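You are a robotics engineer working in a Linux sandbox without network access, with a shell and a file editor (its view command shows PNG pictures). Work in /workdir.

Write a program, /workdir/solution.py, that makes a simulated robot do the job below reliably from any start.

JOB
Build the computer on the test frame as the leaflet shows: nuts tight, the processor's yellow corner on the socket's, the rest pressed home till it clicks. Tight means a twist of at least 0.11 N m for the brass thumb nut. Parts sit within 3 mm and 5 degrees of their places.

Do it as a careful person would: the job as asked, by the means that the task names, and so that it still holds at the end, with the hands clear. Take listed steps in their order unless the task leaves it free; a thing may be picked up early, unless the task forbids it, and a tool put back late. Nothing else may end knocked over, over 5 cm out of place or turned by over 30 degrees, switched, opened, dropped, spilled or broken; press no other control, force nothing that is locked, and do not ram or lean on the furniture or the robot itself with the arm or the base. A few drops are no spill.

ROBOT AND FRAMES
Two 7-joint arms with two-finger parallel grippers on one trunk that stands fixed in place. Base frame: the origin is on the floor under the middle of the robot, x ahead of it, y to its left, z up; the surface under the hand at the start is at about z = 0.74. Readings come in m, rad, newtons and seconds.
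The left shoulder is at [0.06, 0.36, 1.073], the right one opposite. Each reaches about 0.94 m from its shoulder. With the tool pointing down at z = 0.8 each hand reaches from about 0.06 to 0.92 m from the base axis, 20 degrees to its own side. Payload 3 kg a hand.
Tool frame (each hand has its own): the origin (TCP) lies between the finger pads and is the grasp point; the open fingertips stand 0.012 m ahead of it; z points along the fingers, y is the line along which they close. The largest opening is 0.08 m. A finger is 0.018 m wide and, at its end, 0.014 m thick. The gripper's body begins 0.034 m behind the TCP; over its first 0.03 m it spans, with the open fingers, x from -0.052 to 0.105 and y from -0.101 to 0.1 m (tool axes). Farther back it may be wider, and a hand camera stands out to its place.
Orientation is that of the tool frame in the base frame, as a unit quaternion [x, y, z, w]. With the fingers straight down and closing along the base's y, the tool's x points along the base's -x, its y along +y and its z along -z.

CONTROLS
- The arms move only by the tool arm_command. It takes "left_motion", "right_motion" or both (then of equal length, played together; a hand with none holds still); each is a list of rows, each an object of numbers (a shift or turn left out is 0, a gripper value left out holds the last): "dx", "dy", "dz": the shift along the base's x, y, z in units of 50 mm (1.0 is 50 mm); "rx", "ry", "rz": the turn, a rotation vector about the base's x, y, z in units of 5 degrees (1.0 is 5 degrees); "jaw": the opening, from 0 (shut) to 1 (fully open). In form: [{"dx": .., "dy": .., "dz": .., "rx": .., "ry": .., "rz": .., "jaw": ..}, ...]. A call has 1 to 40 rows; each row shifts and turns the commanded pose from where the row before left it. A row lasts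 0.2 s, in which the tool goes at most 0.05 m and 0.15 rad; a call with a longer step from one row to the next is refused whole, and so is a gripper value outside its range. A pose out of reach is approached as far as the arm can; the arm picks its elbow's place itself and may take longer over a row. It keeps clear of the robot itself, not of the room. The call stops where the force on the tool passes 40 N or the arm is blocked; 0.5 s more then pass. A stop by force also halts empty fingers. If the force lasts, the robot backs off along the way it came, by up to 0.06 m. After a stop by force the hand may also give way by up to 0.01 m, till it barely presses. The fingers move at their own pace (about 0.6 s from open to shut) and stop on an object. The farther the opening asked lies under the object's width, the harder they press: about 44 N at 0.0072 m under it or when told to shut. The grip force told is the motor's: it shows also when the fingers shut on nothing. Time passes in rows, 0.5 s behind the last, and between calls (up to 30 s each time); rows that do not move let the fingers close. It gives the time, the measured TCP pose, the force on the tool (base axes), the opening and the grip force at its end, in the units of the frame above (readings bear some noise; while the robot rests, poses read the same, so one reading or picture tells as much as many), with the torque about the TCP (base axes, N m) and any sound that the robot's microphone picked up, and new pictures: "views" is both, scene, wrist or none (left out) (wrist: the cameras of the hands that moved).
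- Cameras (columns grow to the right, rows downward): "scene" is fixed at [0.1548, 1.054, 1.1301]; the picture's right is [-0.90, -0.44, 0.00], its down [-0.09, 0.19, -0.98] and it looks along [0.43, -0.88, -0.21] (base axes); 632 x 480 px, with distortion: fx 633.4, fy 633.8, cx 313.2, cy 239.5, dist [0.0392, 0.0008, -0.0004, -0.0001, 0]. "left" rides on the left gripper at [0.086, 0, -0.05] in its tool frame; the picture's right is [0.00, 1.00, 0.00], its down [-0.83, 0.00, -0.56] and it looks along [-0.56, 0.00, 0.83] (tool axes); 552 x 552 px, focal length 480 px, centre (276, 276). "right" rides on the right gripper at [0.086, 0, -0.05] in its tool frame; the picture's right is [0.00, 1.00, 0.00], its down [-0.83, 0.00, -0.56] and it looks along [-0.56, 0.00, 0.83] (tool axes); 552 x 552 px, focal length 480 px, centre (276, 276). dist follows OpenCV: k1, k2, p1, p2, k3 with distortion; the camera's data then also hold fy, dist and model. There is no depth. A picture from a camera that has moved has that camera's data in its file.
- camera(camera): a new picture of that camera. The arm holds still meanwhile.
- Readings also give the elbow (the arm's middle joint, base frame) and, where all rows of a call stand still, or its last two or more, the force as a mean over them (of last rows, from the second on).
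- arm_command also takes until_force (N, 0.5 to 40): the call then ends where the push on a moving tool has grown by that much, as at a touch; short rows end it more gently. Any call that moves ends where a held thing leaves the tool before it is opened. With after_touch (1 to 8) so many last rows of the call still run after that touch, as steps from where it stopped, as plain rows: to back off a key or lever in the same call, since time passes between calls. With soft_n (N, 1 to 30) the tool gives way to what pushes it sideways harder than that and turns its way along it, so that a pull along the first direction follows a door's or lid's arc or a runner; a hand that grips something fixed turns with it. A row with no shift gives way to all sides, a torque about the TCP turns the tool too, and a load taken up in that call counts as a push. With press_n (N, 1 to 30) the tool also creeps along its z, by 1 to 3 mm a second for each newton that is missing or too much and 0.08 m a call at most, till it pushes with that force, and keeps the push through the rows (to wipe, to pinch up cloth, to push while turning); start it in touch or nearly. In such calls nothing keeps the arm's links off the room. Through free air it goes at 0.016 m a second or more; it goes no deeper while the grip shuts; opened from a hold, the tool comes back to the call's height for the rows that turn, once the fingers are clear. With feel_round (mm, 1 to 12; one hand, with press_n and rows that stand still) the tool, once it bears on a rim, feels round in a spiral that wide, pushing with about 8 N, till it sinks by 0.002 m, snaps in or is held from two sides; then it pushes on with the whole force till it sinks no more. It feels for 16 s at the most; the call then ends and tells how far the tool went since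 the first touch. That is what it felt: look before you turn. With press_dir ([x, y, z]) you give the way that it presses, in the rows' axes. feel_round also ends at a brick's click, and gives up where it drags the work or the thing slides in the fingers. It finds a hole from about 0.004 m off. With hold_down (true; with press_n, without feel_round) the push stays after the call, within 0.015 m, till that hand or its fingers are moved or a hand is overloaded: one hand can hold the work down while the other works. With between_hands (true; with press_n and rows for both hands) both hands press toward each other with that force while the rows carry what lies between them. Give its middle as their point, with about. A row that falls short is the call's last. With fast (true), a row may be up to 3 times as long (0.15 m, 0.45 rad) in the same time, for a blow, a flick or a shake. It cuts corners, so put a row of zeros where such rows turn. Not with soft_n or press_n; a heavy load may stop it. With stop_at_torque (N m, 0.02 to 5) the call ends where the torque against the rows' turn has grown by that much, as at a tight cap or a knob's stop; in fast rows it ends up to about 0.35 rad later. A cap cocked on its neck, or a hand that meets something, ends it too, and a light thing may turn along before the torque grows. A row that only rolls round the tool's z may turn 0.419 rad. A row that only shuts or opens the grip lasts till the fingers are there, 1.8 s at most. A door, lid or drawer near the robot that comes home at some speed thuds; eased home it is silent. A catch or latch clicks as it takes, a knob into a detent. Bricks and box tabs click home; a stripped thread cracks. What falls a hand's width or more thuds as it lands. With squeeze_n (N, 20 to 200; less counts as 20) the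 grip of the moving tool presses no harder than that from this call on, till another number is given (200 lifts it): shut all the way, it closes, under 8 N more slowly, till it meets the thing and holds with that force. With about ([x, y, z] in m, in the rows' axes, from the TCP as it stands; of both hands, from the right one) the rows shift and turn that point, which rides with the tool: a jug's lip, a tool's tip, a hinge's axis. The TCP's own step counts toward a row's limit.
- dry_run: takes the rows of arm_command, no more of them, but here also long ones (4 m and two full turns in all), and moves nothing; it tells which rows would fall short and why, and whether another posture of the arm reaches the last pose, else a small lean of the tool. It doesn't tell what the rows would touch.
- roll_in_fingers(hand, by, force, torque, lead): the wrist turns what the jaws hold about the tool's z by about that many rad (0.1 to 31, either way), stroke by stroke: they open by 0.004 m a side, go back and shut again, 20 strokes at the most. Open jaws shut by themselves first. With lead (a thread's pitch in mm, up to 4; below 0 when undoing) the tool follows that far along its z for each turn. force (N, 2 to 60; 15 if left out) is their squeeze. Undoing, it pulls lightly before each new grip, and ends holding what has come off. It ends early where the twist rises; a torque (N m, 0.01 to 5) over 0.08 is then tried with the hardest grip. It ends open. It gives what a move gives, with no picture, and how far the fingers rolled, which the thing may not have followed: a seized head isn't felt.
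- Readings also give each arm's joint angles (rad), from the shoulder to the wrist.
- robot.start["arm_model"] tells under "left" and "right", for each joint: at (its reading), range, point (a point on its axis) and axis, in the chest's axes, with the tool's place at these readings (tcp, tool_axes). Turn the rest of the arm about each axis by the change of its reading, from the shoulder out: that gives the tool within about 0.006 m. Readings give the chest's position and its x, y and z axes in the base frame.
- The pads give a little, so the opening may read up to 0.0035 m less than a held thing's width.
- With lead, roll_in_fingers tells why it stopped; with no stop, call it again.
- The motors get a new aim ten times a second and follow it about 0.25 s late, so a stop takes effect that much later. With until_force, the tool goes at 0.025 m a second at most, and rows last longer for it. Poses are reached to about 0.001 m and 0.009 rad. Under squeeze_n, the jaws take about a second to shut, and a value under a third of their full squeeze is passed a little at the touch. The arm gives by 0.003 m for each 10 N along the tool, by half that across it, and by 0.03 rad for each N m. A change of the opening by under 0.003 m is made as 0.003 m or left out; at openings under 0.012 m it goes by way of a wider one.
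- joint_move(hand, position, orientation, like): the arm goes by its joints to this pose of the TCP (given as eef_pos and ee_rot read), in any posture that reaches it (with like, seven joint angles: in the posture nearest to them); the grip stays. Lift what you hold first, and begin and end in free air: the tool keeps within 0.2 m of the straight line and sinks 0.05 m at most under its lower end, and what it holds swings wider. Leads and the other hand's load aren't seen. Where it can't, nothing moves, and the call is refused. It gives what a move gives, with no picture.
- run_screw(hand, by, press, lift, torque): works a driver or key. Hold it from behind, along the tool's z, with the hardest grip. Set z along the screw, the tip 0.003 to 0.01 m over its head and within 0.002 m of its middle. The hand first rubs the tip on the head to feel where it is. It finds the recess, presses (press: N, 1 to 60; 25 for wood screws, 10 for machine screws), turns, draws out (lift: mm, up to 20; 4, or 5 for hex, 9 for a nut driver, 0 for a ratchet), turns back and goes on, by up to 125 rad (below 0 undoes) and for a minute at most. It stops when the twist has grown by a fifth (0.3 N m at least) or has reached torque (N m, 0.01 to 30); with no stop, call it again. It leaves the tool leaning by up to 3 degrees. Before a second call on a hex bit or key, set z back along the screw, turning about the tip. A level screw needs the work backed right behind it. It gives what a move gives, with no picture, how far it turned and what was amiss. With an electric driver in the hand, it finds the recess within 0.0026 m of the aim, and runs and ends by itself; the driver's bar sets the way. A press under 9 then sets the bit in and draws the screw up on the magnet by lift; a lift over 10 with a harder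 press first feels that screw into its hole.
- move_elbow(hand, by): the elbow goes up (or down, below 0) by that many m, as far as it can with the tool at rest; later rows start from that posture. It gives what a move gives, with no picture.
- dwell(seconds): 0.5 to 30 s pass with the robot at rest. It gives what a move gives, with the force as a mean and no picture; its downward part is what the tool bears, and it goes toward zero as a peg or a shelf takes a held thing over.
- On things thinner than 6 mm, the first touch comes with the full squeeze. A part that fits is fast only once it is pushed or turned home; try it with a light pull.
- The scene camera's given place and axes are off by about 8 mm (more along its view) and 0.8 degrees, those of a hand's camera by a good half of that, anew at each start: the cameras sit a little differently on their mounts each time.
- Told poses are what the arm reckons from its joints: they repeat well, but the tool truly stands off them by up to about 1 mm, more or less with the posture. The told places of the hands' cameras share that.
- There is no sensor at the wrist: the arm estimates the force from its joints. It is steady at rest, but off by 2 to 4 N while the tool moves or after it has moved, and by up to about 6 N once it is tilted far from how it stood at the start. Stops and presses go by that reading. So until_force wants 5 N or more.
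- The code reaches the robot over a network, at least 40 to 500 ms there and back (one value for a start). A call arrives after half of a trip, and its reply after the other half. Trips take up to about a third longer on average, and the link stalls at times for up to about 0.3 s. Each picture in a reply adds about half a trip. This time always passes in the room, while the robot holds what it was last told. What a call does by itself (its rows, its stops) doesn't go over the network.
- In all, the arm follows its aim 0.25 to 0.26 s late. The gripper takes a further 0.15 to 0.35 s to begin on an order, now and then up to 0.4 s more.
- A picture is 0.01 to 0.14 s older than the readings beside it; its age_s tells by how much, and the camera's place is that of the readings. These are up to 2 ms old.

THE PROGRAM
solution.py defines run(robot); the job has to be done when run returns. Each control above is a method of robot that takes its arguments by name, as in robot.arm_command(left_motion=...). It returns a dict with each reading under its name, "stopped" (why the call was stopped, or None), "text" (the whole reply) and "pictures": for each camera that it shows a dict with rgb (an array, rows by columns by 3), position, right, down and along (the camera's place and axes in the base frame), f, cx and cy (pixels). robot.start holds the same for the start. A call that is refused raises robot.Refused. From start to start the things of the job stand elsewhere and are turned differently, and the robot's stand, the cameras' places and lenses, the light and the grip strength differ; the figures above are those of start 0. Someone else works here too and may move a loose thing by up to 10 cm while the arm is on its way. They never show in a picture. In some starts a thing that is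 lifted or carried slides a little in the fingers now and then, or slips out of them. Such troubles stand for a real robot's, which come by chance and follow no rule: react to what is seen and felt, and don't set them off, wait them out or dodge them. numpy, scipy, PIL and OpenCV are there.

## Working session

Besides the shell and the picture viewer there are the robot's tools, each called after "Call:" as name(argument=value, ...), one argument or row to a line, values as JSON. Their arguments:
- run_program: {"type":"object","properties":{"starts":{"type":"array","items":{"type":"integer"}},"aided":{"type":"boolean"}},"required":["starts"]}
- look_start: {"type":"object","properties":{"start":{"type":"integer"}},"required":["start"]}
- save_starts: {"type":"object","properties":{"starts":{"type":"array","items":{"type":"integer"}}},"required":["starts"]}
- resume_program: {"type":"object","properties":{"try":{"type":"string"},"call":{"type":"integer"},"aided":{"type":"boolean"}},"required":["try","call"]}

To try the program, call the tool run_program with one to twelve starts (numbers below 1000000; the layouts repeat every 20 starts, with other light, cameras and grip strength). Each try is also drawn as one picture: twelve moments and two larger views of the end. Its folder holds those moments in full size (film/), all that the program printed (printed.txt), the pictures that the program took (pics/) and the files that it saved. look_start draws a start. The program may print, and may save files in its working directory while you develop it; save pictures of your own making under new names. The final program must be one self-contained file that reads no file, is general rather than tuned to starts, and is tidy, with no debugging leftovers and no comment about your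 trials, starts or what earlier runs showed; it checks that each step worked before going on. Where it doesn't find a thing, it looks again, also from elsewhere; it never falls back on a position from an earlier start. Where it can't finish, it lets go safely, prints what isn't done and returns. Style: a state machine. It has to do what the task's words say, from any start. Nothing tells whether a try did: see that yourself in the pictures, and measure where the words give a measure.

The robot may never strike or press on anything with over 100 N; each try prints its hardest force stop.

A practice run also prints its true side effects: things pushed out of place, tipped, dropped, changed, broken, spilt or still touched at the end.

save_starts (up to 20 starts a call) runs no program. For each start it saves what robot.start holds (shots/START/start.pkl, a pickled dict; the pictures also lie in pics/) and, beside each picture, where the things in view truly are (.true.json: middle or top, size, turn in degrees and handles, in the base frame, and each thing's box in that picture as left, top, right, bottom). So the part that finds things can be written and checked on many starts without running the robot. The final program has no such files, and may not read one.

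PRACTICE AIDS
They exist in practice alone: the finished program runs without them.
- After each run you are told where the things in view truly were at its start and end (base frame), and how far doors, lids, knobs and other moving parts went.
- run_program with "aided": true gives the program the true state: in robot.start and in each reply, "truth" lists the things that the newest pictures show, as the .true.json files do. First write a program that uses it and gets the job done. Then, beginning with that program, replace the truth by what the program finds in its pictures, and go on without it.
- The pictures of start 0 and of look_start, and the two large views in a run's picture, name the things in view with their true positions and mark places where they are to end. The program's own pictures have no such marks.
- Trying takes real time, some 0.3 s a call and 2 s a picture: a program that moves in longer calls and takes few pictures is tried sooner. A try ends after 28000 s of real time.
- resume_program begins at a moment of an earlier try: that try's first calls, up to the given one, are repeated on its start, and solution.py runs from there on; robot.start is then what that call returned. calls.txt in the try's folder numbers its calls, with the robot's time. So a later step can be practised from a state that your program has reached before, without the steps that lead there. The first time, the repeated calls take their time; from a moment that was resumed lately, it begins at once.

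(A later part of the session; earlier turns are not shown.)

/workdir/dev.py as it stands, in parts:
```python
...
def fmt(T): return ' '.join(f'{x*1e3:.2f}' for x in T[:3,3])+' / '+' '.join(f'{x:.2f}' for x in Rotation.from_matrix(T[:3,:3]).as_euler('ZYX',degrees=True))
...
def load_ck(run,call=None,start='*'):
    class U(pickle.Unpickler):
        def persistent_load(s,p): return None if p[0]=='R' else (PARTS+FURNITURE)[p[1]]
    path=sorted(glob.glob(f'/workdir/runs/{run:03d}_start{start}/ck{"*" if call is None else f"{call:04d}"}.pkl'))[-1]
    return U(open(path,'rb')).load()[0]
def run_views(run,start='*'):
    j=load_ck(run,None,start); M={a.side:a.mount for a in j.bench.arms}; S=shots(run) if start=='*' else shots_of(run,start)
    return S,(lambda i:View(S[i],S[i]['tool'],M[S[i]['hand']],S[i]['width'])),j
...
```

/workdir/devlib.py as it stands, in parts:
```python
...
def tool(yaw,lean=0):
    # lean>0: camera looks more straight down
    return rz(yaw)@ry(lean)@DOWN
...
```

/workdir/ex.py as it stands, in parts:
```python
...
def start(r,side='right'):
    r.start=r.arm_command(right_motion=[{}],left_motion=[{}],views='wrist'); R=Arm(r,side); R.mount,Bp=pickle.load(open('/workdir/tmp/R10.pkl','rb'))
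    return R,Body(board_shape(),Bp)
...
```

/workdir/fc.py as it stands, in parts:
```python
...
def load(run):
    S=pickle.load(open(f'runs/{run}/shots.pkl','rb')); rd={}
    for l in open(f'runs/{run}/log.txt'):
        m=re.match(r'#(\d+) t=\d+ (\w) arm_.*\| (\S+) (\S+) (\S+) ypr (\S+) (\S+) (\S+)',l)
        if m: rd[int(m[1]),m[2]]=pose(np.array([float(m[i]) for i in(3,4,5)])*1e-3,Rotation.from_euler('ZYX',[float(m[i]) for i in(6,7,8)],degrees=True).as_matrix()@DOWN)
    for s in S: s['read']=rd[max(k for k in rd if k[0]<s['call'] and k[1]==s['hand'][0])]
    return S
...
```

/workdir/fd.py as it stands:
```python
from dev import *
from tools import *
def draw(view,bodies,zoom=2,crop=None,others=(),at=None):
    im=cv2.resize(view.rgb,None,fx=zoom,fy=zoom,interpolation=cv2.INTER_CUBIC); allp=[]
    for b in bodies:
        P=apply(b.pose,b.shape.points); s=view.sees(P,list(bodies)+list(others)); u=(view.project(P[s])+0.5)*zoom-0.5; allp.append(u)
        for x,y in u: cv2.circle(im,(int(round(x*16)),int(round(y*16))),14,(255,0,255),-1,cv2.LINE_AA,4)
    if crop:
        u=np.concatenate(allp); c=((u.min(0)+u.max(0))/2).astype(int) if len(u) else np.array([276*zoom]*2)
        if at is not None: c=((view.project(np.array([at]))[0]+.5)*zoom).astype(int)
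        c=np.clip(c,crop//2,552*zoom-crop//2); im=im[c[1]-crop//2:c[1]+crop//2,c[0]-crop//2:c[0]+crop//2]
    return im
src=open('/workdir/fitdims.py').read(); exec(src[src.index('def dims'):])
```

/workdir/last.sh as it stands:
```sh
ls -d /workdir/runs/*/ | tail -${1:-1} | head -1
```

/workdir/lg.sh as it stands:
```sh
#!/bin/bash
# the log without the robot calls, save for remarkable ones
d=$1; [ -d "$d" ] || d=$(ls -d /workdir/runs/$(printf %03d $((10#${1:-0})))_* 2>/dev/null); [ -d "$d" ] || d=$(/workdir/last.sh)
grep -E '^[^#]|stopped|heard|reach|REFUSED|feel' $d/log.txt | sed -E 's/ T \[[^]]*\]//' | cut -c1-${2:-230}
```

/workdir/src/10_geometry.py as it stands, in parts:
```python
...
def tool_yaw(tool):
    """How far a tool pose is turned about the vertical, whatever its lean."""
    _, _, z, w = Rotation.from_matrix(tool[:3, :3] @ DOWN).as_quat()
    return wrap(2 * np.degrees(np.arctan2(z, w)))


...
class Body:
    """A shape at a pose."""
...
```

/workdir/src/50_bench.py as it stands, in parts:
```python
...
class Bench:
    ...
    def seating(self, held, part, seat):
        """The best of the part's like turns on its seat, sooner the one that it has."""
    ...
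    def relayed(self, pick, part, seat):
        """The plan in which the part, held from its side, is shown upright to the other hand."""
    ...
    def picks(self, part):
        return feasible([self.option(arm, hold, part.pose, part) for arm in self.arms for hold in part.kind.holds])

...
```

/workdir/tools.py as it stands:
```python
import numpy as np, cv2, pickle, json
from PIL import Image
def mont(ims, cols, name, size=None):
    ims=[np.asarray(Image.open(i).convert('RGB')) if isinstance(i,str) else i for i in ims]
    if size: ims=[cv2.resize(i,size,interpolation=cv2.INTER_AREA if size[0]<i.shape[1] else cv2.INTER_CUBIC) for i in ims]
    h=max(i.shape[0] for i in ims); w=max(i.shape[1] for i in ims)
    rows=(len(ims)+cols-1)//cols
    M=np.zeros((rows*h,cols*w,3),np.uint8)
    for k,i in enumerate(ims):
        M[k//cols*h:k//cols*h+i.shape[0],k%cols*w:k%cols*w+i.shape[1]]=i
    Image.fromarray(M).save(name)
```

Call:
resume_program(
  try="030_start33",
  call=111,
)

```text
start 33: the program ran to its end; ended at 339 s after 37 calls; force stops 0; side effects: none; picture: runs/032_start33/film.png
truly, at the start (base frame, m): test frame middle [0.394, -0.174, 0.758], turned -92.0 degrees; mainboard middle [0.364, 0.092, 0.77], turned -92.0 degrees; processor middle [0.303, -0.465, 0.755], turned -91.0 degrees; brass thumb nut middle [0.496, 0.178, 0.752], turned -92.0 degrees; brass thumb nut middle [0.495, 0.123, 0.752], turned -92.0 degrees; brass thumb nut middle [0.493, 0.068, 0.752], turned -92.0 degrees; brass thumb nut middle [0.491, 0.013, 0.752], turned -92.0 degrees; processor heat sink middle [0.303, -0.54, 0.762], turned -91.0 degrees; processor fan middle [0.393, -0.541, 0.751], turned -91.0 degrees; copper chipset cooler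 middle [0.471, -0.372, 0.752], turned -91.0 degrees; yellow power module middle [0.404, -0.441, 0.75], turned 88.0 degrees; red memory module middle [0.341, -0.361, 0.761], turned -91.0 degrees; red memory module middle [0.34, -0.401, 0.761], turned -91.0 degrees; purple graphics card middle [0.497, -0.503, 0.78], turned -91.0 degrees; beige component tray middle [0.394, -0.456, 0.749], turned -91.0 degrees; computer leaflet middle [0.699, -0.173, 0.873], turned -92.0 degrees
truly, at the end (base frame, m): test frame middle [0.394, -0.174, 0.758], turned -92.0 degrees; mainboard middle [0.393, -0.173, 0.781], turned -91.0 degrees; processor middle [0.303, -0.465, 0.755], turned -91.0 degrees; brass thumb nut middle [0.496, 0.178, 0.752], turned -92.0 degrees; brass thumb nut middle [0.495, 0.123, 0.752], turned -92.0 degrees; brass thumb nut middle [0.493, 0.068, 0.752], turned -92.0 degrees; brass thumb nut middle [0.491, 0.013, 0.752], turned -92.0 degrees; processor heat sink middle [0.303, -0.54, 0.762], turned -91.0 degrees; processor fan middle [0.393, -0.541, 0.751], turned -91.0 degrees; copper chipset cooler middle [0.471, -0.372, 0.752], turned -91.0 degrees; yellow power module middle [0.404, -0.441, 0.75], turned 88.0 degrees; red memory module middle [0.341, -0.361, 0.761], turned -91.0 degrees; red memory module middle [0.34, -0.401, 0.761], turned -91.0 degrees; purple graphics card middle [0.497, -0.503, 0.78], turned -91.0 degrees; beige component tray middle [0.394, -0.456, 0.749], turned -91.0 degrees; black mainboard tray middle [0.394, 0.111, 0.746], turned -92.0 degrees
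, -1.841] el [0.0291, -0.3239, 1.3958] []
   dry [0.305, -0.466, 0.765] s in reach
   dry [0.305, -0.4, 0.765] s in reach
   dry [0.295, -0.4, 0.765] would fall short: row 6 (row 6: joint 4 at its end (1 is at the shoulder); short by 0.012 m and 0.0 rad; another posture of the arm reaches
   dry [0.285, -0.466, 0.765] s in reach
go at [0.3046, -0.4656, 0.8097] j [-1.658, -0.169, 1.573, 3.033, 1.033, 0.199, -2.66] el [0.147, -0.3139, 1.3838] []
go at [0.4002, -0.4209, 0.931] j [-1.164, -0.709, 1.117, 2.815, 0.853, 0.89, -2.335] el [0.0569, -0.1671, 1.3361] []
JM 89 0.9 at [0.4003, -0.4202, 0.9295] j [-0.794, -0.456, 0.709, 2.859, 0.466, 0.691, -2.058] el [0.0401, -0.263, 1.384] []
   dry [0.305, -0.466, 0.765] s in reach
   dry [0.305, -0.4, 0.765] s in reach
   dry [0.295, -0.4, 0.765] would fall short: row 6 (row 6: joint 4 at its end (1 is at the shoulder); short by 0.012 m and 0.0 rad; another posture of the arm reaches
   dry [0.285, -0.466, 0.765] s in reach
go at [0.3039, -0.466, 0.8107] j [-1.642, -0.178, 1.56, 3.033, 1.051, 0.208, -2.672] el [0.1461, -0.311, 1.3841] []
go at [0.4008, -0.4189, 0.9298] j [-1.164, -0.709, 1.124, 2.813, 0.859, 0.887, -2.334] el [0.0579, -0.1669, 1.3359] []
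JM -91 0.5 at [0.4, -0.4202, 0.9302] j [-0.548, -0.398, 0.428, 2.871, 0.267, 0.648, 1.223] el [0.032, -0.3029, 1.3931] []
   dry [0.305, -0.466, 0.765] s in reach
   dry [0.305, -0.4, 0.765] s in reach
   dry [0.295, -0.4, 0.765] would fall short: row 6 (row 6: joint 4 at its end (1 is at the shoulder); short by 0.011 m and 0.0 rad; another posture of the arm reaches
   dry [0.285, -0.466, 0.765] s in reach
go at [0.3046, -0.4659, 0.8097] j [-1.667, -0.168, 1.583, 3.033, 1.037, 0.195, 0.476] el [0.147, -0.3149, 1.384] []
go at [0.4007, -0.419, 0.9305] j [-1.162, -0.709, 1.122, 2.813, 0.853, 0.888, 0.806] el [0.0569, -0.167, 1.336] []
JM -91 -0.5 at [0.4001, -0.4204, 0.9298] j [0.154, -0.386, -0.375, 2.868, -0.23, 0.653, 1.576] el [0.0171, -0.3972, 1.395] []
   dry [0.305, -0.466, 0.765] s in reach
   dry [0.305, -0.4, 0.765] s in reach
   dry [0.295, -0.4, 0.765] would fall short: row 6 (row 6: joint 4 at its end (1 is at the shoulder); short by 0.012 m and 0.0 rad; another posture of the arm reaches
   dry [0.285, -0.466, 0.765] s in reach
go at [0.305, -0.4657, 0.8108] j [-1.627, -0.62, 1.688, 2.978, 1.463, 0.618, 0.237] el [0.152, -0.174, 1.3249] []
go at [0.4002, -0.4196, 0.9301] j [-1.265, -0.869, 1.225, 2.796, 1.002, 1.021, 0.703] el [0.0672, -0.124, 1.298] []
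```

```bash
cd /workdir; cut -c1-240 runs/032_start33/printed.txt
```

```text
 at [0.348, -0.4238, 0.8313] j [0.504, -0.154, -0.878, 3.021, -0.496, 0.255, -1.443] el [0.0942, -0.4139, 1.3932] []
go at [0.3995, -0.4207, 0.93] j [0.492, -0.475, -0.763, 2.852, -0.508, 0.714, -1.372] el [0.0061, -0.4531, 1.381] []
JM 89 0.0 at [0.4001, -0.4198, 0.9303] j [-0.145, -0.368, -0.035, 2.875, -0.019, 0.637, -1.714] el [0.0229, -0.358, 1.3982] []
   dry [0.305, -0.466, 0.765] s in reach
   dry [0.305, -0.4, 0.765] s in reach
   dry [0.295, -0.4, 0.765] would fall short: row 6 (row 6: joint 4 at its end (1 is at the shoulder); short by 0.011 m and 0.0 rad; another posture of the arm reaches
   dry [0.285, -0.466, 0.765] s in reach
go at [0.3042, -0.4667, 0.8101] j [-1.628, -0.668, 1.696, 2.974, 1.48, 0.667, -2.908] el [0.1531, -0.1612, 1.315] []
go at [0.3998, -0.4192, 0.9298] j [-1.278, -0.887, 1.237, 2.791, 1.012, 1.04, -2.443] el [0.0691, -0.119, 1.2939] []
JM 89 0.4 at [0.3999, -0.4201, 0.9295] j [-0.403, -0.379, 0.262, 2.876, 0.162, 0.635, -1.841] el [0.0291, -0.3239, 1.3958] []
   dry [0.305, -0.466, 0.765] s in reach
   dry [0.305, -0.4, 0.765] s in reach
   dry [0.295, -0.4, 0.765] would fall short: row 6 (row 6: joint 4 at its end (1 is at the shoulder); short by 0.012 m and 0.0 rad; another posture of the arm reaches
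   dry [0.285, -0.466, 0.765] s in reach
go at [0.3046, -0.4656, 0.8097] j [-1.658, -0.169, 1.573, 3.033, 1.033, 0.199, -2.66] el [0.147, -0.3139, 1.3838] []
go at [0.4002, -0.4209, 0.931] j [-1.164, -0.709, 1.117, 2.815, 0.853, 0.89, -2.335] el [0.0569, -0.1671, 1.3361] []
JM 89 0.9 at [0.4003, -0.4202, 0.9295] j [-0.794, -0.456, 0.709, 2.859, 0.466, 0.691, -2.058] el [0.0401, -0.263, 1.384] []
   dry [0.305, -0.466, 0.765] s in reach
   dry [0.305, -0.4, 0.765] s in reach
   dry [0.295, -0.4, 0.765] would fall short: row 6 (row 6: joint 4 at its end (1 is at the shoulder); short by 0.012 m and 0.0 rad; another posture of the arm reaches
   dry [0.285, -0.466, 0.765] s in reach
go at [0.3039, -0.466, 0.8107] j [-1.642, -0.178, 1.56, 3.033, 1.051, 0.208, -2.672] el [0.1461, -0.311, 1.3841] []
go at [0.4008, -0.4189, 0.9298] j [-1.164, -0.709, 1.124, 2.813, 0.859, 0.887, -2.334] el [0.0579, -0.1669, 1.3359] []
JM -91 0.5 at [0.4, -0.4202, 0.9302] j [-0.548, -0.398, 0.428, 2.871, 0.267, 0.648, 1.223] el [0.032, -0.3029, 1.3931] []
   dry [0.305, -0.466, 0.765] s in reach
   dry [0.305, -0.4, 0.765] s in reach
   dry [0.295, -0.4, 0.765] would fall short: row 6 (row 6: joint 4 at its end (1 is at the shoulder); short by 0.011 m and 0.0 rad; another posture of the arm reaches
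   dry [0.285, -0.466, 0.765] s in reach
go at [0.3046, -0.4659, 0.8097] j [-1.667, -0.168, 1.583, 3.033, 1.037, 0.195, 0.476] el [0.147, -0.3149, 1.384] []
go at [0.4007, -0.419, 0.9305] j [-1.162, -0.709, 1.122, 2.813, 0.853, 0.888, 0.806] el [0.0569, -0.167, 1.336] []
JM -91 -0.5 at [0.4001, -0.4204, 0.9298] j [0.154, -0.386, -0.375, 2.868, -0.23, 0.653, 1.576] el [0.0171, -0.3972, 1.395] []
   dry [0.305, -0.466, 0.765] s in reach
   dry [0.305, -0.4, 0.765] s in reach
   dry [0.295, -0.4, 0.765] would fall short: row 6 (row 6: joint 4 at its end (1 is at the shoulder); short by 0.012 m and 0.0 rad; another posture of the arm reaches
   dry [0.285, -0.466, 0.765] s in reach
go at [0.305, -0.4657, 0.8108] j [-1.627, -0.62, 1.688, 2.978, 1.463, 0.618, 0.237] el [0.152, -0.174, 1.3249] []
go at [0.4002, -0.4196, 0.9301] j [-1.265, -0.869, 1.225, 2.796, 1.002, 1.021, 0.703] el [0.0672, -0.124, 1.298] []
```

```bash
cd /workdir; python3 - <<'E'
import pickle
s=pickle.load(open('/workdir/shots/0/start.pkl','rb')); m=s['arm_model']['left']; print(m['at'],m['axis'],m['range'])
E
grep -h "join" runs/030_start3*/log.txt | cut -c1-100 | head; F='settled\|follow\|detect\|move by'; ./lg.sh runs/030_start35 220 | grep -v "$F" | sed -n '/find:proc/,$p' | grep -v "examine" | head -120
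```

```text
[0.09809, 0.07714, -0.02478, 2.21919, 0.00244, 0.84526, 0.07226] [[0.0, 0.0, -1.0], [0.0979, 0.9952, 0.0], [-0.0767, 0.0075, -0.997], [0.0733, 0.9973, 0.0019], [-0.7462, 0.0536, 0.6635], [0.0717, 0.9974, 0.0], [0.0001, 0.0, 1.0]] [[-2.86234, 2.86234], [-1.72788, 1.72788], [-2.86234, 2.86234], [0.10472, 3.03687], [-2.86234, 2.86234], [-0.57596, 3.12414], [-3.64774, 2.07694]]
#176 t=466 r join sition=[0.42015, -0.5939014220840064, 0.98] tation=[0.0, 1.0, 0.0, 0.0] like=[0.57
#112 t=266 l join sition=[0.4703125600821115, 0.5580034428293839, 0.9799] tation=[0.0, 1.0, 0.0, 0.0
#130 t=317 r join sition=[0.35121354872701827, -0.40284231103844514, 0.9696521555730465] tation=[0.0
#114 t=264 l join sition=[0.42, 0.5364030196763832, 0.98005] tation=[0.0, 1.0, 0.0, 0.0] like=[-0.45
#123 t=291 r join sition=[0.3933682297447071, -0.4273609200589821, 0.9704075942775543] tation=[0.0, 
#258 t=538 r join sition=[0.49886980118375623, -0.11312232104171684, 1.0564474647614683] tation=[0.0
#401 t=834 l join sition=[0.49995, 0.3354561406002987, 0.98015] tation=[0.0, 1.0, 0.0, 0.0] like=[0.
== find:processor try 0 real 206 call 76
== pick:processor try 0 real 213 call 79
    plan none | none | none
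    calibrated True 7 0.57 456.45 -112.77 765.85 / -91.74 0.01 -0.04 mount 2.10 -3.80 2.11 / 0.46 -0.08 0.35
== find:processor try 0 real 269 call 98
== pick:processor try 0 real 283 call 101
    plan none | none | none
    grip -0.09 -0.13 0.23 / -0.10 0.07 -0.00 seen 0.81 -0.13 -0.50 / -0.10 -2.35 -0.00 0.28
== set_aside:processor try 0 real 306 call 112
    elbow [0.1611, -0.125, 1.2749] [1.267, 0.658, -0.321, 2.011, 0.394, 0.532, 0.325]
    on seat power module -196.73 -51.48 -20.64 / 171.39 89.81 -29.81 0.55
== find:processor try 1 real 333 call 120
== pick:processor try 1 real 341 call 124
    plan 0.77 right hold 0.00 0.00 12.40 / 180.00 0.00 0.00 open 49.4 yaw 86 | none | 1.20 right hold 0.00 0.00 12.40 / 180.00 0.00 0.00 open 49.4 yaw 88
    measure_base base 2v 0.59/0.58 @ 456.66 -112.73 765.89 / -91.73 0.04 -0.05 d 0.21 0.04 0.04 / 0.03 0.01 0.01 0.8s
    grip 0.64 0.15 -0.69 / 0.33 -0.26 -0.23 seen 0.43 0.15 -0.32 / 0.33 -0.73 -0.23 0.37
== insert:processor try 1 real 366 call 138
    insert base 3v 0.57/0.44 @ 457.09 -113.53 765.90 / -91.70 -0.00 -0.05 d 0.43 -0.81 0.01 / -0.00 0.05 0.03 0.3s
    on seat processor 0.48 -0.60 0.44 / 0.31 -0.15 -0.40 0.51
== inspect:processor try 1 real 392 call 154
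    inspect base 2v 0.52/0.36 @ 456.36 -113.22 765.87 / -91.76 0.09 -0.11 d -0.73 0.32 -0.03 / 0.10 0.10 -0.06 0.2s
    on seat processor 0.21 0.45 0.13 / 0.00 -0.06 -0.38 0.57
== choose:processor try 1 real 403 call 159
== find:chipset cooler try 0 real 403 call 159
== pick:chipset cooler try 0 real 410 call 162
    plan 0.45 right hold 0.00 0.00 19.00 / 180.00 0.00 0.00 open 34.0 yaw 86 | none | 0.84 right hold 0.00 0.00 19.00 / 180.00 0.00 0.00 open 34.0 yaw 88
    measure_base base 2v 0.59/0.56 @ 456.58 -113.03 766.04 / -91.80 0.03 -0.01 d 0.22 0.18 0.18 / 0.03 0.01 -0.04 1.1s
    grip -0.07 0.20 0.57 / 0.18 -0.05 -0.15 seen -0.15 0.20 0.72 / 0.18 -0.24 -0.15 0.75
== insert:chipset cooler try 0 real 437 call 176
    insert base 3v 0.56/0.41 @ 456.35 -113.49 765.98 / -91.78 0.03 -0.01 d -0.23 -0.45 -0.06 / 0.03 0.01 0.02 0.3s
    on seat chipset cooler -0.22 0.27 0.64 / -0.01 -0.11 0.18 0.79
== inspect:chipset cooler try 0 real 454 call 184
    inspect base 2v 0.54/0.47 @ 456.63 -113.50 766.04 / -91.74 0.08 0.04 d 0.28 -0.01 0.05 / 0.08 -0.04 0.05 0.3s
    on seat chipset cooler 0.04 0.09 0.69 / -0.17 0.11 0.06 0.85
== push:chipset cooler try 0 real 462 call 189
#200 t=428 r arm_ motion=2 views=none | 421.4 -92.3 795.0 ypr 88.1 -0.2 0.0 F [-4.8, -4.2, 19.5] w 0.0/25 heard: snap
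== inspect:chipset cooler try 0 real 477 call 201
    inspect base 2v 0.52/0.48 @ 456.52 -113.02 765.79 / -91.61 0.16 -0.02 d -0.11 0.47 -0.25 / 0.16 0.02 0.12 0.2s
    on seat chipset cooler 0.17 -0.21 -0.42 / -0.18 0.18 0.02 0.86
== choose:chipset cooler try 0 real 484 call 206
== find:heat sink try 0 real 484 call 206
== pick:heat sink try 0 real 490 call 209
    plan 0.24 right hold 0.00 0.00 26.00 / 180.00 0.00 0.00 open 66.6 yaw 86 | none | 0.46 right hold 0.00 0.00 26.00 / 180.00 0.00 0.00 open 66.6 yaw 88
    measure_base base 2v 0.57/0.55 @ 456.77 -113.20 765.69 / -91.74 0.04 -0.05 d 0.25 -0.17 -0.10 / 0.04 0.05 -0.12 1.0s
    grip 0.62 0.12 -0.45 / 0.18 0.11 0.05 seen 0.66 0.12 -0.63 / 0.18 -0.31 0.05 0.34
== insert:heat sink try 0 real 519 call 223
    insert base 3v 0.57/0.53 @ 456.37 -113.37 765.90 / -91.71 0.05 -0.09 d -0.40 -0.18 0.21 / 0.05 0.09 0.02 0.4s
    on seat heat sink 0.09 -0.03 0.86 / -0.13 -0.03 -0.07 0.6
== inspect:heat sink try 0 real 541 call 232
    inspect base 2v 0.56/0.52 @ 456.53 -113.38 765.89 / -91.74 0.06 -0.06 d 0.16 -0.01 -0.01 / 0.06 0.06 -0.03 0.1s
    on seat heat sink 0.18 0.31 1.30 / -0.17 -0.11 0.04 0.66
== push:heat sink try 0 real 548 call 237
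#249 t=518 r arm_ motion=2 views=none | 479.4 -93.7 816.4 ypr 88.1 0.0 0.2 F [0.5, 1.3, -0.3] w 0.0/0 heard: snap stopped in row 2 (right hand): the force on the tool passed its limit at 40 N (the readings are from after
== inspect:heat sink try 0 real 565 call 250
    inspect base 2v 0.55/0.51 @ 456.63 -112.86 765.88 / -91.77 0.08 -0.04 d 0.09 0.52 -0.01 / 0.08 0.04 -0.03 0.1s
!! TROUBLE inspect the heat sink sits askew
== recover:heat sink try 1 real 573 call 255
== inspect:heat sink try 1 real 584 call 259
    inspect base 2v 0.55/0.48 @ 456.49 -112.93 765.87 / -91.70 0.10 -0.12 d -0.56 -0.50 -0.01 / 0.05 0.00 -0.02 0.2s
!! TROUBLE inspect the heat sink sits askew
== recover:heat sink try 2 real 596 call 263
== inspect:heat sink try 2 real 602 call 266
    inspect base 2v 0.59/0.54 @ 456.35 -113.14 765.87 / -91.66 0.06 -0.10 d -0.27 -0.01 -0.00 / 0.08 0.02 0.00 0.2s
    on seat heat sink -0.03 0.01 -0.18 / -0.01 0.09 -0.03 0.68
== choose:heat sink try 2 real 613 call 270
== find:fan try 0 real 613 call 270
== pick:fan try 0 real 620 call 273
    plan 0.95 right hold 0.00 0.00 20.00 / 90.00 0.00 0.00 open 62.0 yaw -4 | none | 0.49 right hold 0.00 0.00 20.00 / 90.00 0.00 0.00 open 62.0 yaw -2
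    measure_base base 2v 0.53/0.48 @ 456.99 -112.53 765.90 / -91.80 0.01 -0.06 d 0.64 0.61 0.03 / 0.01 0.06 -0.14 0.8s
    grip 0.28 0.15 0.22 / -0.22 -0.07 0.06 seen 0.32 0.15 0.14 / -0.22 -0.10 0.06 0.74
== insert:fan try 0 real 645 call 287
    insert base 3v 0.52/0.49 @ 456.99 -112.57 765.97 / -91.78 -0.03 -0.04 d 0.00 -0.05 0.07 / -0.03 0.04 0.02 0.3s
    on seat fan -0.40 -0.50 3.71 / -0.23 0.00 0.54 0.81
#298 t=631 r arm_ motion=3 ress_n=8 ss_dir=[0, 0, -1] _round=2 | 478.4 -94.3 826.0 ypr -1.8 0.2 -0.5 F [0.8, 1.3, 0.4] w 49.1/33 the right tool went since the first touch: [-0.0008, -0.0013, -0.0026] stopped in row 3 (ri
    on seat fan 1.01 -1.50 1.41 / -0.12 -0.24 -0.15 0.81
== inspect:fan try 0 real 675 call 300
    inspect base 2v 0.51/0.50 @ 455.82 -113.53 766.21 / -91.77 -0.05 -0.03 d -1.17 -0.96 0.24 / -0.05 0.04 0.01 0.1s
    on seat fan 0.06 -0.32 1.12 / 0.03 -0.06 0.22 0.64
== push:fan try 0 real 682 call 305
#317 t=658 r arm_ motion=2 views=none | 478.2 -94.1 831.3 ypr -1.7 -0.1 -0.1 F [-5.0, -2.4, 24.2] w 0.0/26 heard: snap
== inspect:fan try 0 real 700 call 318
    inspect base 2v 0.54/0.50 @ 455.90 -113.48 766.45 / -91.81 -0.04 -0.09 d 0.08 0.06 0.24 / -0.03 0.09 -0.04 0.1s
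    on seat fan -0.10 -0.00 -0.30 / 0.14 -0.03 0.11 0.65
== choose:fan try 0 real 709 call 323
== find:power module try 0 real 709 call 323
== pick:power module try 0 real 715 call 326
    plan 0.54 left hold -11.00 0.00 16.85 / 90.00 0.00 -90.00 open 45.7 yaw -161 | none | none
    grip -0.29 -0.04 -0.37 / -0.13 0.08 0.03 seen -0.29 -0.04 -0.54 / -0.13 -0.58 0.03 0.24
== set_aside:power module try 0 real 741 call 336
    on seat power module -291.30 -29.43 -13.73 / -96.15 89.63 62.74 0.56
== find:power module try 1 real 749 call 341
== pick:power module try 1 real 756 call 344
    plan 0.30 left hold -8.30 0.00 16.85 / 90.00 0.00 -90.00 open 45.7 yaw -161 | none | none
    grip -0.32 -0.02 0.09 / -0.06 -0.19 0.03 seen -0.27 -0.02 0.20 / -0.06 -0.50 0.03 0.25
== set_aside:power module try 1 real 779 call 354
    on seat power module -294.94 -30.78 -16.90 / -93.24 89.46 65.65 0.59
== find:power module try 2 real 787 call 359
== pick:power module try 2 real 793 call 362
    plan 0.41 left hold -11.00 0.00 16.85 / 90.00 0.00 -90.00 open 45.7 yaw -161 | none | none
    grip -0.48 -0.02 0.15 / -0.10 0.14 -0.00 seen -0.47 -0.02 0.04 / -0.10 -0.11 -0.00 0.26
== set_aside:power module try 2 real 811 call 372
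    on seat power module -321.81 -34.15 -16.91 / -97.98 89.19 60.87 0.59
== find:power module try 3 real 819 call 377
== pick:power module try 3 real 824 call 380
    plan 0.42 left hold -11.00 0.00 16.85 / 90.00 0.00 -90.00 open 45.7 yaw -161 | none | none
    grip 0.71 -0.09 -0.43 / -0.12 0.18 0.12 seen 0.75 -0.09 -0.58 / -0.12 0.02 0.12 0.24
== set_aside:power module try 3 real 843 call 390
    on seat power module -321.81 -33.78 -17.07 / -80.63 89.29 78.45 0.58
== find:power module try 4 real 850 call 395
== pick:power module try 4 real 858 call 398
    plan 0.42 left hold -11.00 0.00 16.85 / 90.00 0.00 -90.00 open 45.7 yaw -161 | none | none
    grip -0.14 -0.08 -0.34 / -0.16 0.10 0.04 seen -0.14 -0.08 -0.44 / -0.16 -0.26 0.04 0.25
== set_aside:power module try 4 real 879 call 408
    on seat power module -320.48 -35.75 -17.03 / -76.18 89.32 82.60 0.59
== find:power module try 5 real 888 call 413
== pick:power module try 5 real 895 call 416
    plan 0.42 left hold -11.00 0.00 16.85 / 90.00 0.00 -90.00 open 45.7 yaw -161 | none | none
    grip -0.55 -0.05 -0.10 / -0.10 0.22 0.11 seen -0.66 -0.05 0.14 / -0.10 -0.04 0.11 0.25
== set_aside:power module try 5 real 917 call 428
    on seat power module -321.13 -34.81 -14.46 / -73.53 89.32 85.43 0.59
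```

```bash
cd /workdir; ./lg.sh runs/030_start35 220 | grep -v "settled\|follow\|detect" | sed -n '/push:heat/,/choose/p' | grep "examine\|TROU"; cat > t3.py <<'E'
from dev import *
j=load_ck(30,326,35); b=j.bench
part=j.part; b.whim=0
print([ (t.kind.name,fmt(t.pose),round(t.score,2)) for t in b.things if t.kind in(POWER,BOARD_TRAY)])
for p in b.picks(part)[:40]: print(round(p.cost,2),p.arm.side,fmt(p.hold.pose),round(p.hold.width*1e3),round(tool_yaw(p.place@p.hold.pose)), b.relayed(p,part,j.seat).seating.cost)
E
python3 t3.py
```

```text
    examine heat sink 1v 0.48 @ 479.47 -87.76 775.02 / -91.77 -0.19 0.14 d 0.03 6.48 0.32 / -0.09 -0.10 0.13 0.8s
    examine heat sink 2v 0.54/0.54 @ 479.51 -87.52 774.62 / -91.83 -0.07 0.13 d 0.05 0.24 -0.39 / 0.12 0.01 -0.06 0.0s
    examine heat sink 2v 0.55/0.55 @ 479.52 -87.44 774.60 / -91.85 0.02 0.13 d 0.01 0.08 -0.03 / 0.09 -0.01 -0.01 0.1s
!! TROUBLE inspect the heat sink sits askew
    examine heat sink 1v 0.57 @ 479.39 -87.21 774.46 / -91.78 0.10 -0.02 d -0.25 5.87 -0.10 / 0.05 -0.10 -0.11 1.1s
    examine heat sink 2v 0.58/0.57 @ 479.27 -87.25 774.41 / -91.78 0.18 -0.01 d -0.12 -0.03 -0.04 / 0.08 -0.01 -0.00 0.1s
    examine heat sink 2v 0.58/0.58 @ 479.26 -87.19 774.39 / -91.79 0.23 -0.01 d -0.00 0.05 -0.02 / 0.05 0.00 -0.01 0.2s
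!! TROUBLE inspect the heat sink sits askew
    examine heat sink 1v 0.61 @ 479.25 -93.74 774.94 / -91.63 -0.10 0.04 d 0.04 0.04 0.41 / -0.08 -0.12 0.03 0.8s
    examine heat sink 2v 0.67/0.67 @ 478.94 -93.76 774.39 / -91.68 0.06 -0.01 d -0.31 -0.03 -0.55 / 0.16 0.05 -0.05 0.1s
    examine heat sink 2v 0.68/0.67 @ 478.93 -93.75 774.39 / -91.67 0.09 -0.03 d -0.01 0.01 0.00 / 0.03 0.02 0.01 0.1s
[('mainboard tray', '440.37 165.64 740.00 / -82.89 -0.06 0.08', np.float64(0.92)), ('power module', '433.56 104.76 748.43 / 91.00 89.80 -18.46', np.float64(0.79))]
0.54 left -11.00 0.00 16.85 / -90.00 0.00 -90.00 34 -161 inf
0.55 right -11.00 0.00 16.85 / 90.00 0.00 90.00 34 19 inf
0.55 left -11.00 0.00 16.85 / 90.00 0.00 90.00 34 19 inf
0.56 right -11.00 0.00 16.85 / -90.00 0.00 -90.00 34 -161 inf
0.57 left -11.00 12.00 16.85 / -90.00 0.00 -90.00 34 -161 inf
0.58 right -11.00 12.00 16.85 / 90.00 0.00 90.00 34 19 inf
0.58 left -11.00 12.00 16.85 / 90.00 0.00 90.00 34 19 inf
0.59 right -11.00 12.00 16.85 / -90.00 0.00 -90.00 34 -161 inf
0.61 left -11.00 -12.00 16.85 / -90.00 0.00 -90.00 34 -161 inf
0.62 left -11.00 -12.00 16.85 / 90.00 0.00 90.00 34 19 inf
0.62 right -11.00 -12.00 16.85 / 90.00 0.00 90.00 34 19 inf
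0.63 right -11.00 -12.00 16.85 / -90.00 0.00 -90.00 34 -161 inf
1.1 left -8.30 0.00 16.85 / -90.00 0.00 -90.00 34 -161 inf
1.1 right -8.30 0.00 16.85 / 90.00 0.00 90.00 34 19 inf
1.11 left -8.30 0.00 16.85 / 90.00 0.00 90.00 34 19 inf
1.12 right -8.30 0.00 16.85 / -90.00 0.00 -90.00 34 -161 inf
1.13 left -8.30 12.00 16.85 / -90.00 0.00 -90.00 34 -161 inf
1.13 right -8.30 12.00 16.85 / 90.00 0.00 90.00 34 19 inf
1.14 left -8.30 12.00 16.85 / 90.00 0.00 90.00 34 19 inf
1.14 right -8.30 12.00 16.85 / -90.00 0.00 -90.00 34 -161 inf
1.17 left -8.30 -12.00 16.85 / -90.00 0.00 -90.00 34 -161 inf
1.18 left -8.30 -12.00 16.85 / 90.00 0.00 90.00 34 19 inf
1.18 right -8.30 -12.00 16.85 / 90.00 0.00 90.00 34 19 inf
1.19 right -8.30 -12.00 16.85 / -90.00 0.00 -90.00 34 -161 inf
```

```bash
cd /workdir; F='settled\|follow\|detect\|move by'; ./lg.sh runs/030_start36 220 | grep -v "$F" | sed -n '/find:memory/,$p' | grep -v "measure_base\|== find\|== choose" | head -90
```

```text
== pick:memory module try 0 real 850 call 399
    plan 0.31 right hold 0.00 -30.00 31.00 / 90.00 0.00 0.00 open 17.6 yaw 3 | none | 1.85 right hold 0.00 -30.00 31.00 / 90.00 0.00 0.00 open 17.6 yaw -7
    examine memory module 1v 0.78 @ 581.48 -198.02 742.41 / -87.16 0.27 0.09 d 1.07 0.86 -2.09 / -0.09 -0.03 -0.24 0.2s
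    examine memory module 2v 0.56/0.42 @ 581.05 -198.55 743.41 / -87.19 0.15 0.15 d -0.43 -0.53 1.00 / -0.11 -0.06 -0.02 0.1s
    examine memory module 2v 0.56/0.41 @ 581.13 -198.63 743.35 / -87.18 0.05 0.18 d 0.08 -0.08 -0.06 / -0.10 -0.04 0.00 0.1s
    grip 0.21 -0.03 -0.16 / -0.16 0.16 0.14 seen 0.18 -0.03 -0.72 / -0.16 0.26 0.14 0.46
== insert:memory module try 0 real 875 call 415
    watch_load memory module 1v 0.46 @ 647.48 -52.79 823.52 / -96.87 -0.38 3.96 d 0.70 -0.08 6.00 / -0.46 -3.93 0.06 0.0s
    watch_load memory module 1v 0.34 @ 645.26 -51.94 784.27 / -97.20 0.26 -1.28 d -1.35 0.11 -0.23 / 0.22 0.94 -0.09 0.0s
    watch_load memory module 1v 0.48 @ 642.47 -51.54 783.98 / -96.97 0.15 -2.40 d -4.14 0.51 -0.52 / 0.25 2.06 0.14 0.3s
    insert base 3v 0.53/0.42 @ 638.44 -20.08 765.07 / -97.50 0.04 0.02 d -0.38 0.19 0.02 / 0.04 -0.02 -0.01 0.1s
    on seat memory module -0.30 -1.20 10.91 / 0.53 -0.15 0.25 0.56
#430 t=890 r arm_ motion=3 ress_n=8 ss_dir=[0, 0, -1] _round=2 | 616.4 -46.9 797.3 ypr -7.9 2.0 -0.4 F [0.2, 0.3, -0.1] w 5.4/30 the right tool went since the first touch: [-0.0034, 0.0015, -0.0061] stopped in row 3 (rig
    on seat memory module -1.12 -4.96 4.56 / -0.39 -0.20 -0.32 0.56
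!! TROUBLE insert the memory module does not go in
== recover:memory module try 1 real 921 call 430
== insert:memory module try 1 real 924 call 431
    insert base 3v 0.51/0.39 @ 638.58 -19.34 765.12 / -97.53 0.03 -0.00 d 0.14 0.73 0.05 / 0.03 -0.00 -0.03 0.1s
    on seat memory module -0.35 -0.14 5.16 / -0.01 0.09 0.47 0.56
#442 t=918 r arm_ motion=3 ress_n=8 ss_dir=[0, 0, -1] _round=3 | 617.5 -49.5 797.2 ypr -7.3 1.7 0.8 F [1.3, 2.0, 2.7] w 5.4/30 the right tool went since the first touch: [-0.0035, -0.0017, -0.0004] stopped in row 3 (righ
    on seat memory module 1.26 -3.38 4.58 / 0.21 0.98 0.07 0.56
!! TROUBLE insert the memory module does not go in
== recover:memory module try 2 real 966 call 442
== insert:memory module try 2 real 969 call 443
    insert base 3v 0.51/0.41 @ 639.06 -20.49 765.15 / -97.53 0.10 0.01 d 0.49 -1.15 0.02 / 0.10 -0.02 -0.01 0.1s
    on seat memory module -0.29 0.09 4.94 / 0.23 -0.04 0.25 0.56
#458 t=945 r arm_ motion=3 ress_n=8 ss_dir=[0, 0, -1] _round=4 | 621.3 -49.9 797.6 ypr -7.2 1.5 0.5 F [0.4, 1.2, 1.3] w 5.4/30 the right tool went since the first touch: [-0.0002, -0.0008, -0.0001] stopped in row 3 (righ
    on seat memory module 0.18 -0.12 5.02 / 0.33 0.65 0.20 0.56
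!! TROUBLE insert the memory module does not go in
== recover:memory module try 3 real 1007 call 458
== set_aside:memory module try 3 real 1010 call 459
    on seat memory module 153.55 -45.48 -17.12 / 10.32 0.09 0.35 0.56
== pick:memory module try 4 real 1023 call 467
    plan 0.87 right hold 0.00 -30.00 31.00 / 90.00 0.00 0.00 open 17.6 yaw 3 | none | 2.31 right hold 0.00 -30.00 31.00 / 90.00 0.00 0.00 open 17.6 yaw -8
    examine memory module 1v 0.56 @ 590.71 -199.74 744.52 / -86.24 0.16 0.42 d 5.63 1.64 -4.51 / 0.00 -0.02 1.04 0.4s
    examine memory module 2v 0.37/0.25 @ 588.69 -200.66 747.07 / -86.37 0.21 0.49 d -2.02 -0.91 2.55 / 0.05 -0.07 -0.13 0.1s
    examine memory module 2v 0.36/0.34 @ 588.38 -200.55 746.99 / -86.73 0.24 0.72 d -0.31 0.11 -0.09 / 0.05 -0.22 -0.36 0.1s
    grip -0.18 0.15 -0.15 / 0.07 0.02 0.05 seen 0.68 0.15 -2.26 / 0.07 -1.26 0.05 0.36
== insert:memory module try 4 real 1043 call 481
    watch_load memory module 1v 0.39 @ 646.70 -52.11 820.20 / -97.52 -0.04 0.26 d -0.54 0.18 0.90 / 0.14 0.76 -0.02 0.0s
    insert base 3v 0.52/0.44 @ 639.76 -20.30 765.07 / -97.56 0.09 0.04 d -0.07 -0.16 0.05 / 0.08 -0.05 -0.05 0.2s
    on seat memory module -0.16 0.48 2.70 / 0.15 0.04 0.23 0.43
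== inspect:memory module try 4 real 1063 call 492
    examine memory module 1v 0.73 @ 647.62 -52.03 769.86 / -97.22 0.02 0.33 d -0.46 0.48 1.09 / -0.04 -0.10 0.18 0.4s
    examine memory module 2v 0.54/0.37 @ 646.14 -52.36 771.97 / -97.23 0.04 0.47 d -1.47 -0.33 2.11 / 0.01 -0.14 -0.01 0.1s
    examine memory module 2v 0.55/0.39 @ 646.15 -52.42 771.94 / -97.25 0.06 0.55 d 0.00 -0.06 -0.03 / 0.00 -0.08 -0.01 0.1s
    inspect base 2v 0.45/0.36 @ 640.43 -20.43 764.57 / -97.42 0.02 -0.03 d 0.67 -0.13 -0.50 / 0.02 0.03 0.14 0.2s
    on seat memory module -0.02 -2.21 6.37 / 0.17 0.06 0.55 0.55
== push:memory module try 4 real 1069 call 497
#509 t=1032 r arm_ motion=2 views=none | 646.6 -51.4 811.7 ypr -7.6 0.1 -0.0 F [-2.5, -0.1, 12.4] w 0.0/23 heard: snap
== inspect:memory module try 4 real 1084 call 510
    examine memory module 1v 0.73 @ 648.14 -51.16 763.71 / -97.70 -0.09 0.62 d 1.99 1.26 -3.29 / -0.16 -0.06 -0.45 0.3s
    examine memory module 2v 0.67/0.62 @ 647.84 -51.39 764.39 / -97.66 -0.24 0.63 d -0.30 -0.23 0.68 / -0.15 0.01 0.03 0.1s
    examine memory module 2v 0.67/0.61 @ 647.88 -51.45 764.33 / -97.65 -0.36 0.61 d 0.03 -0.06 -0.06 / -0.12 0.03 0.01 0.1s
    inspect base 2v 0.45/0.26 @ 639.02 -19.54 764.55 / -97.39 0.04 0.00 d -1.41 0.89 -0.02 / 0.04 -0.01 0.03 0.2s
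    on seat memory module -0.49 0.88 -1.22 / -0.26 -0.36 0.61 0.67
== pick:memory module try 0 real 1094 call 518
    plan 0.21 right hold 0.00 0.00 31.00 / 90.00 0.00 0.00 open 17.6 yaw 3 | none | none
    examine memory module 1v 0.69 @ 583.61 -238.15 742.81 / -87.13 0.61 0.07 d 1.07 0.11 -1.69 / -0.16 -0.07 -0.09 0.4s
    examine memory module 2v 0.51/0.39 @ 582.93 -238.52 743.60 / -87.10 0.58 0.03 d -0.68 -0.37 0.79 / -0.03 0.04 0.03 0.0s
    examine memory module 2v 0.54/0.43 @ 582.88 -238.50 743.56 / -87.06 0.53 -0.04 d -0.05 0.01 -0.04 / -0.06 0.07 0.04 0.1s
    grip -0.61 -0.23 -0.26 / -0.08 -0.40 0.26 seen 0.51 -0.23 -3.60 / -0.08 -1.79 0.26 0.45
== set_aside:memory module try 0 real 1109 call 527
    on seat memory module 171.50 -39.50 -19.99 / 10.11 0.33 -0.28 0.54
== pick:memory module try 1 real 1120 call 535
    plan 0.20 right hold 0.00 0.00 31.00 / 90.00 0.00 0.00 open 17.6 yaw 3 | none | none
    examine memory module 1v 0.72 @ 583.32 -238.23 742.95 / -87.10 0.18 -0.21 d 1.27 0.17 -2.61 / -0.09 -0.11 -0.04 0.4s
    examine memory module 2v 0.57/0.47 @ 582.57 -238.60 743.87 / -87.12 0.22 -0.22 d -0.75 -0.38 0.92 / 0.04 0.02 -0.01 0.1s
    examine memory module 2v 0.57/0.47 @ 582.57 -238.59 743.87 / -87.12 0.26 -0.23 d -0.00 0.01 0.01 / 0.03 0.01 -0.00 0.1s
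    grip 0.11 -0.24 -0.27 / -0.07 -0.10 0.22 seen 1.12 -0.24 -3.83 / -0.07 -1.55 0.22 0.51
== set_aside:memory module try 1 real 1134 call 544
    on seat memory module 171.67 -39.27 -21.47 / 10.38 0.42 -0.23 0.57
== pick:memory module try 2 real 1148 call 552
    plan 0.21 right hold 0.00 0.00 31.00 / 90.00 0.00 0.00 open 17.6 yaw 3 | none | none
    examine memory module 1v 0.71 @ 583.32 -238.37 743.50 / -87.07 0.44 -0.20 d 0.70 0.03 -0.57 / -0.11 -0.05 -0.04 0.5s
    examine memory module 2v 0.56/0.44 @ 583.14 -238.37 743.75 / -87.04 0.49 -0.23 d -0.18 -0.00 0.25 / 0.05 0.03 0.03 0.1s
    examine memory module 2v 0.56/0.45 @ 583.11 -238.36 743.78 / -87.04 0.52 -0.26 d -0.03 0.01 0.03 / 0.03 0.03 0.00 0.1s
    grip -0.04 -0.19 -0.18 / -0.07 -0.30 0.24 seen 0.92 -0.19 -3.18 / -0.07 -1.62 0.24 0.4
== set_aside:memory module try 2 real 1163 call 561
    on seat memory module 171.75 -39.33 -18.06 / 10.13 0.54 -0.26 0.56
== pick:memory module try 3 real 1178 call 569
    plan 0.19 right hold 0.00 0.00 31.00 / 90.00 0.00 0.00 open 17.6 yaw 3 | none | none
    examine memory module 1v 0.71 @ 582.61 -238.43 743.84 / -87.12 0.43 -0.28 d 0.32 0.17 -3.65 / -0.10 -0.02 0.03 0.4s
    examine memory module 2v 0.55/0.43 @ 582.49 -238.45 743.94 / -87.05 0.40 -0.30 d -0.12 -0.02 0.10 / -0.03 0.02 0.07 0.1s
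    examine memory module 2v 0.55/0.43 @ 582.46 -238.47 743.98 / -87.04 0.37 -0.33 d -0.03 -0.02 0.04 / -0.03 0.02 0.01 0.1s
    grip 0.08 -0.15 -0.28 / 0.08 -0.12 0.23 seen 0.66 -0.15 -2.08 / 0.08 -0.83 0.23 0.49
== set_aside:memory module try 3 real 1197 call 580
    on seat memory module 171.36 -40.25 -20.67 / 10.60 0.50 -0.32 0.55
== pick:memory module try 4 real 1209 call 588
    plan 0.21 right hold 0.00 0.00 31.00 / 90.00 0.00 0.00 open 17.6 yaw 3 | none | none
```

```bash
cd /workdir; cat > t4.py <<'E'
from fd import *
S,V,j=run_views(30,36)
j=load_ck(30,415,36); a=j.arm
idx=[i for i,s in enumerate(S) if 405<=s['call']<=445 or 476<s['call']<500]
print([(i,S[i]['call'],S[i]['tag'][:7]) for i in idx])
ims=[]
for i in idx[:9]:
    v=V(i); ims.append(draw(v,[Body(MEMORY.shape,v.tool@a.grip_seen)] if S[i]['width']<.01 else [],zoom=1))
mont(ims,3,'v.png')
E
python3 t4.py
```

```text
[(103, 406, 'pick:me'), (104, 408, 'pick:me'), (105, 410, 'pick:me'), (106, 414, 'pick:me'), (107, 417, 'insert:'), (108, 419, 'insert:'), (109, 433, 'insert:'), (110, 435, 'insert:'), (111, 445, 'insert:'), (118, 480, 'pick:me'), (119, 483, 'insert:'), (120, 485, 'insert:'), (121, 495, 'inspect'), (122, 497, 'inspect')]
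```

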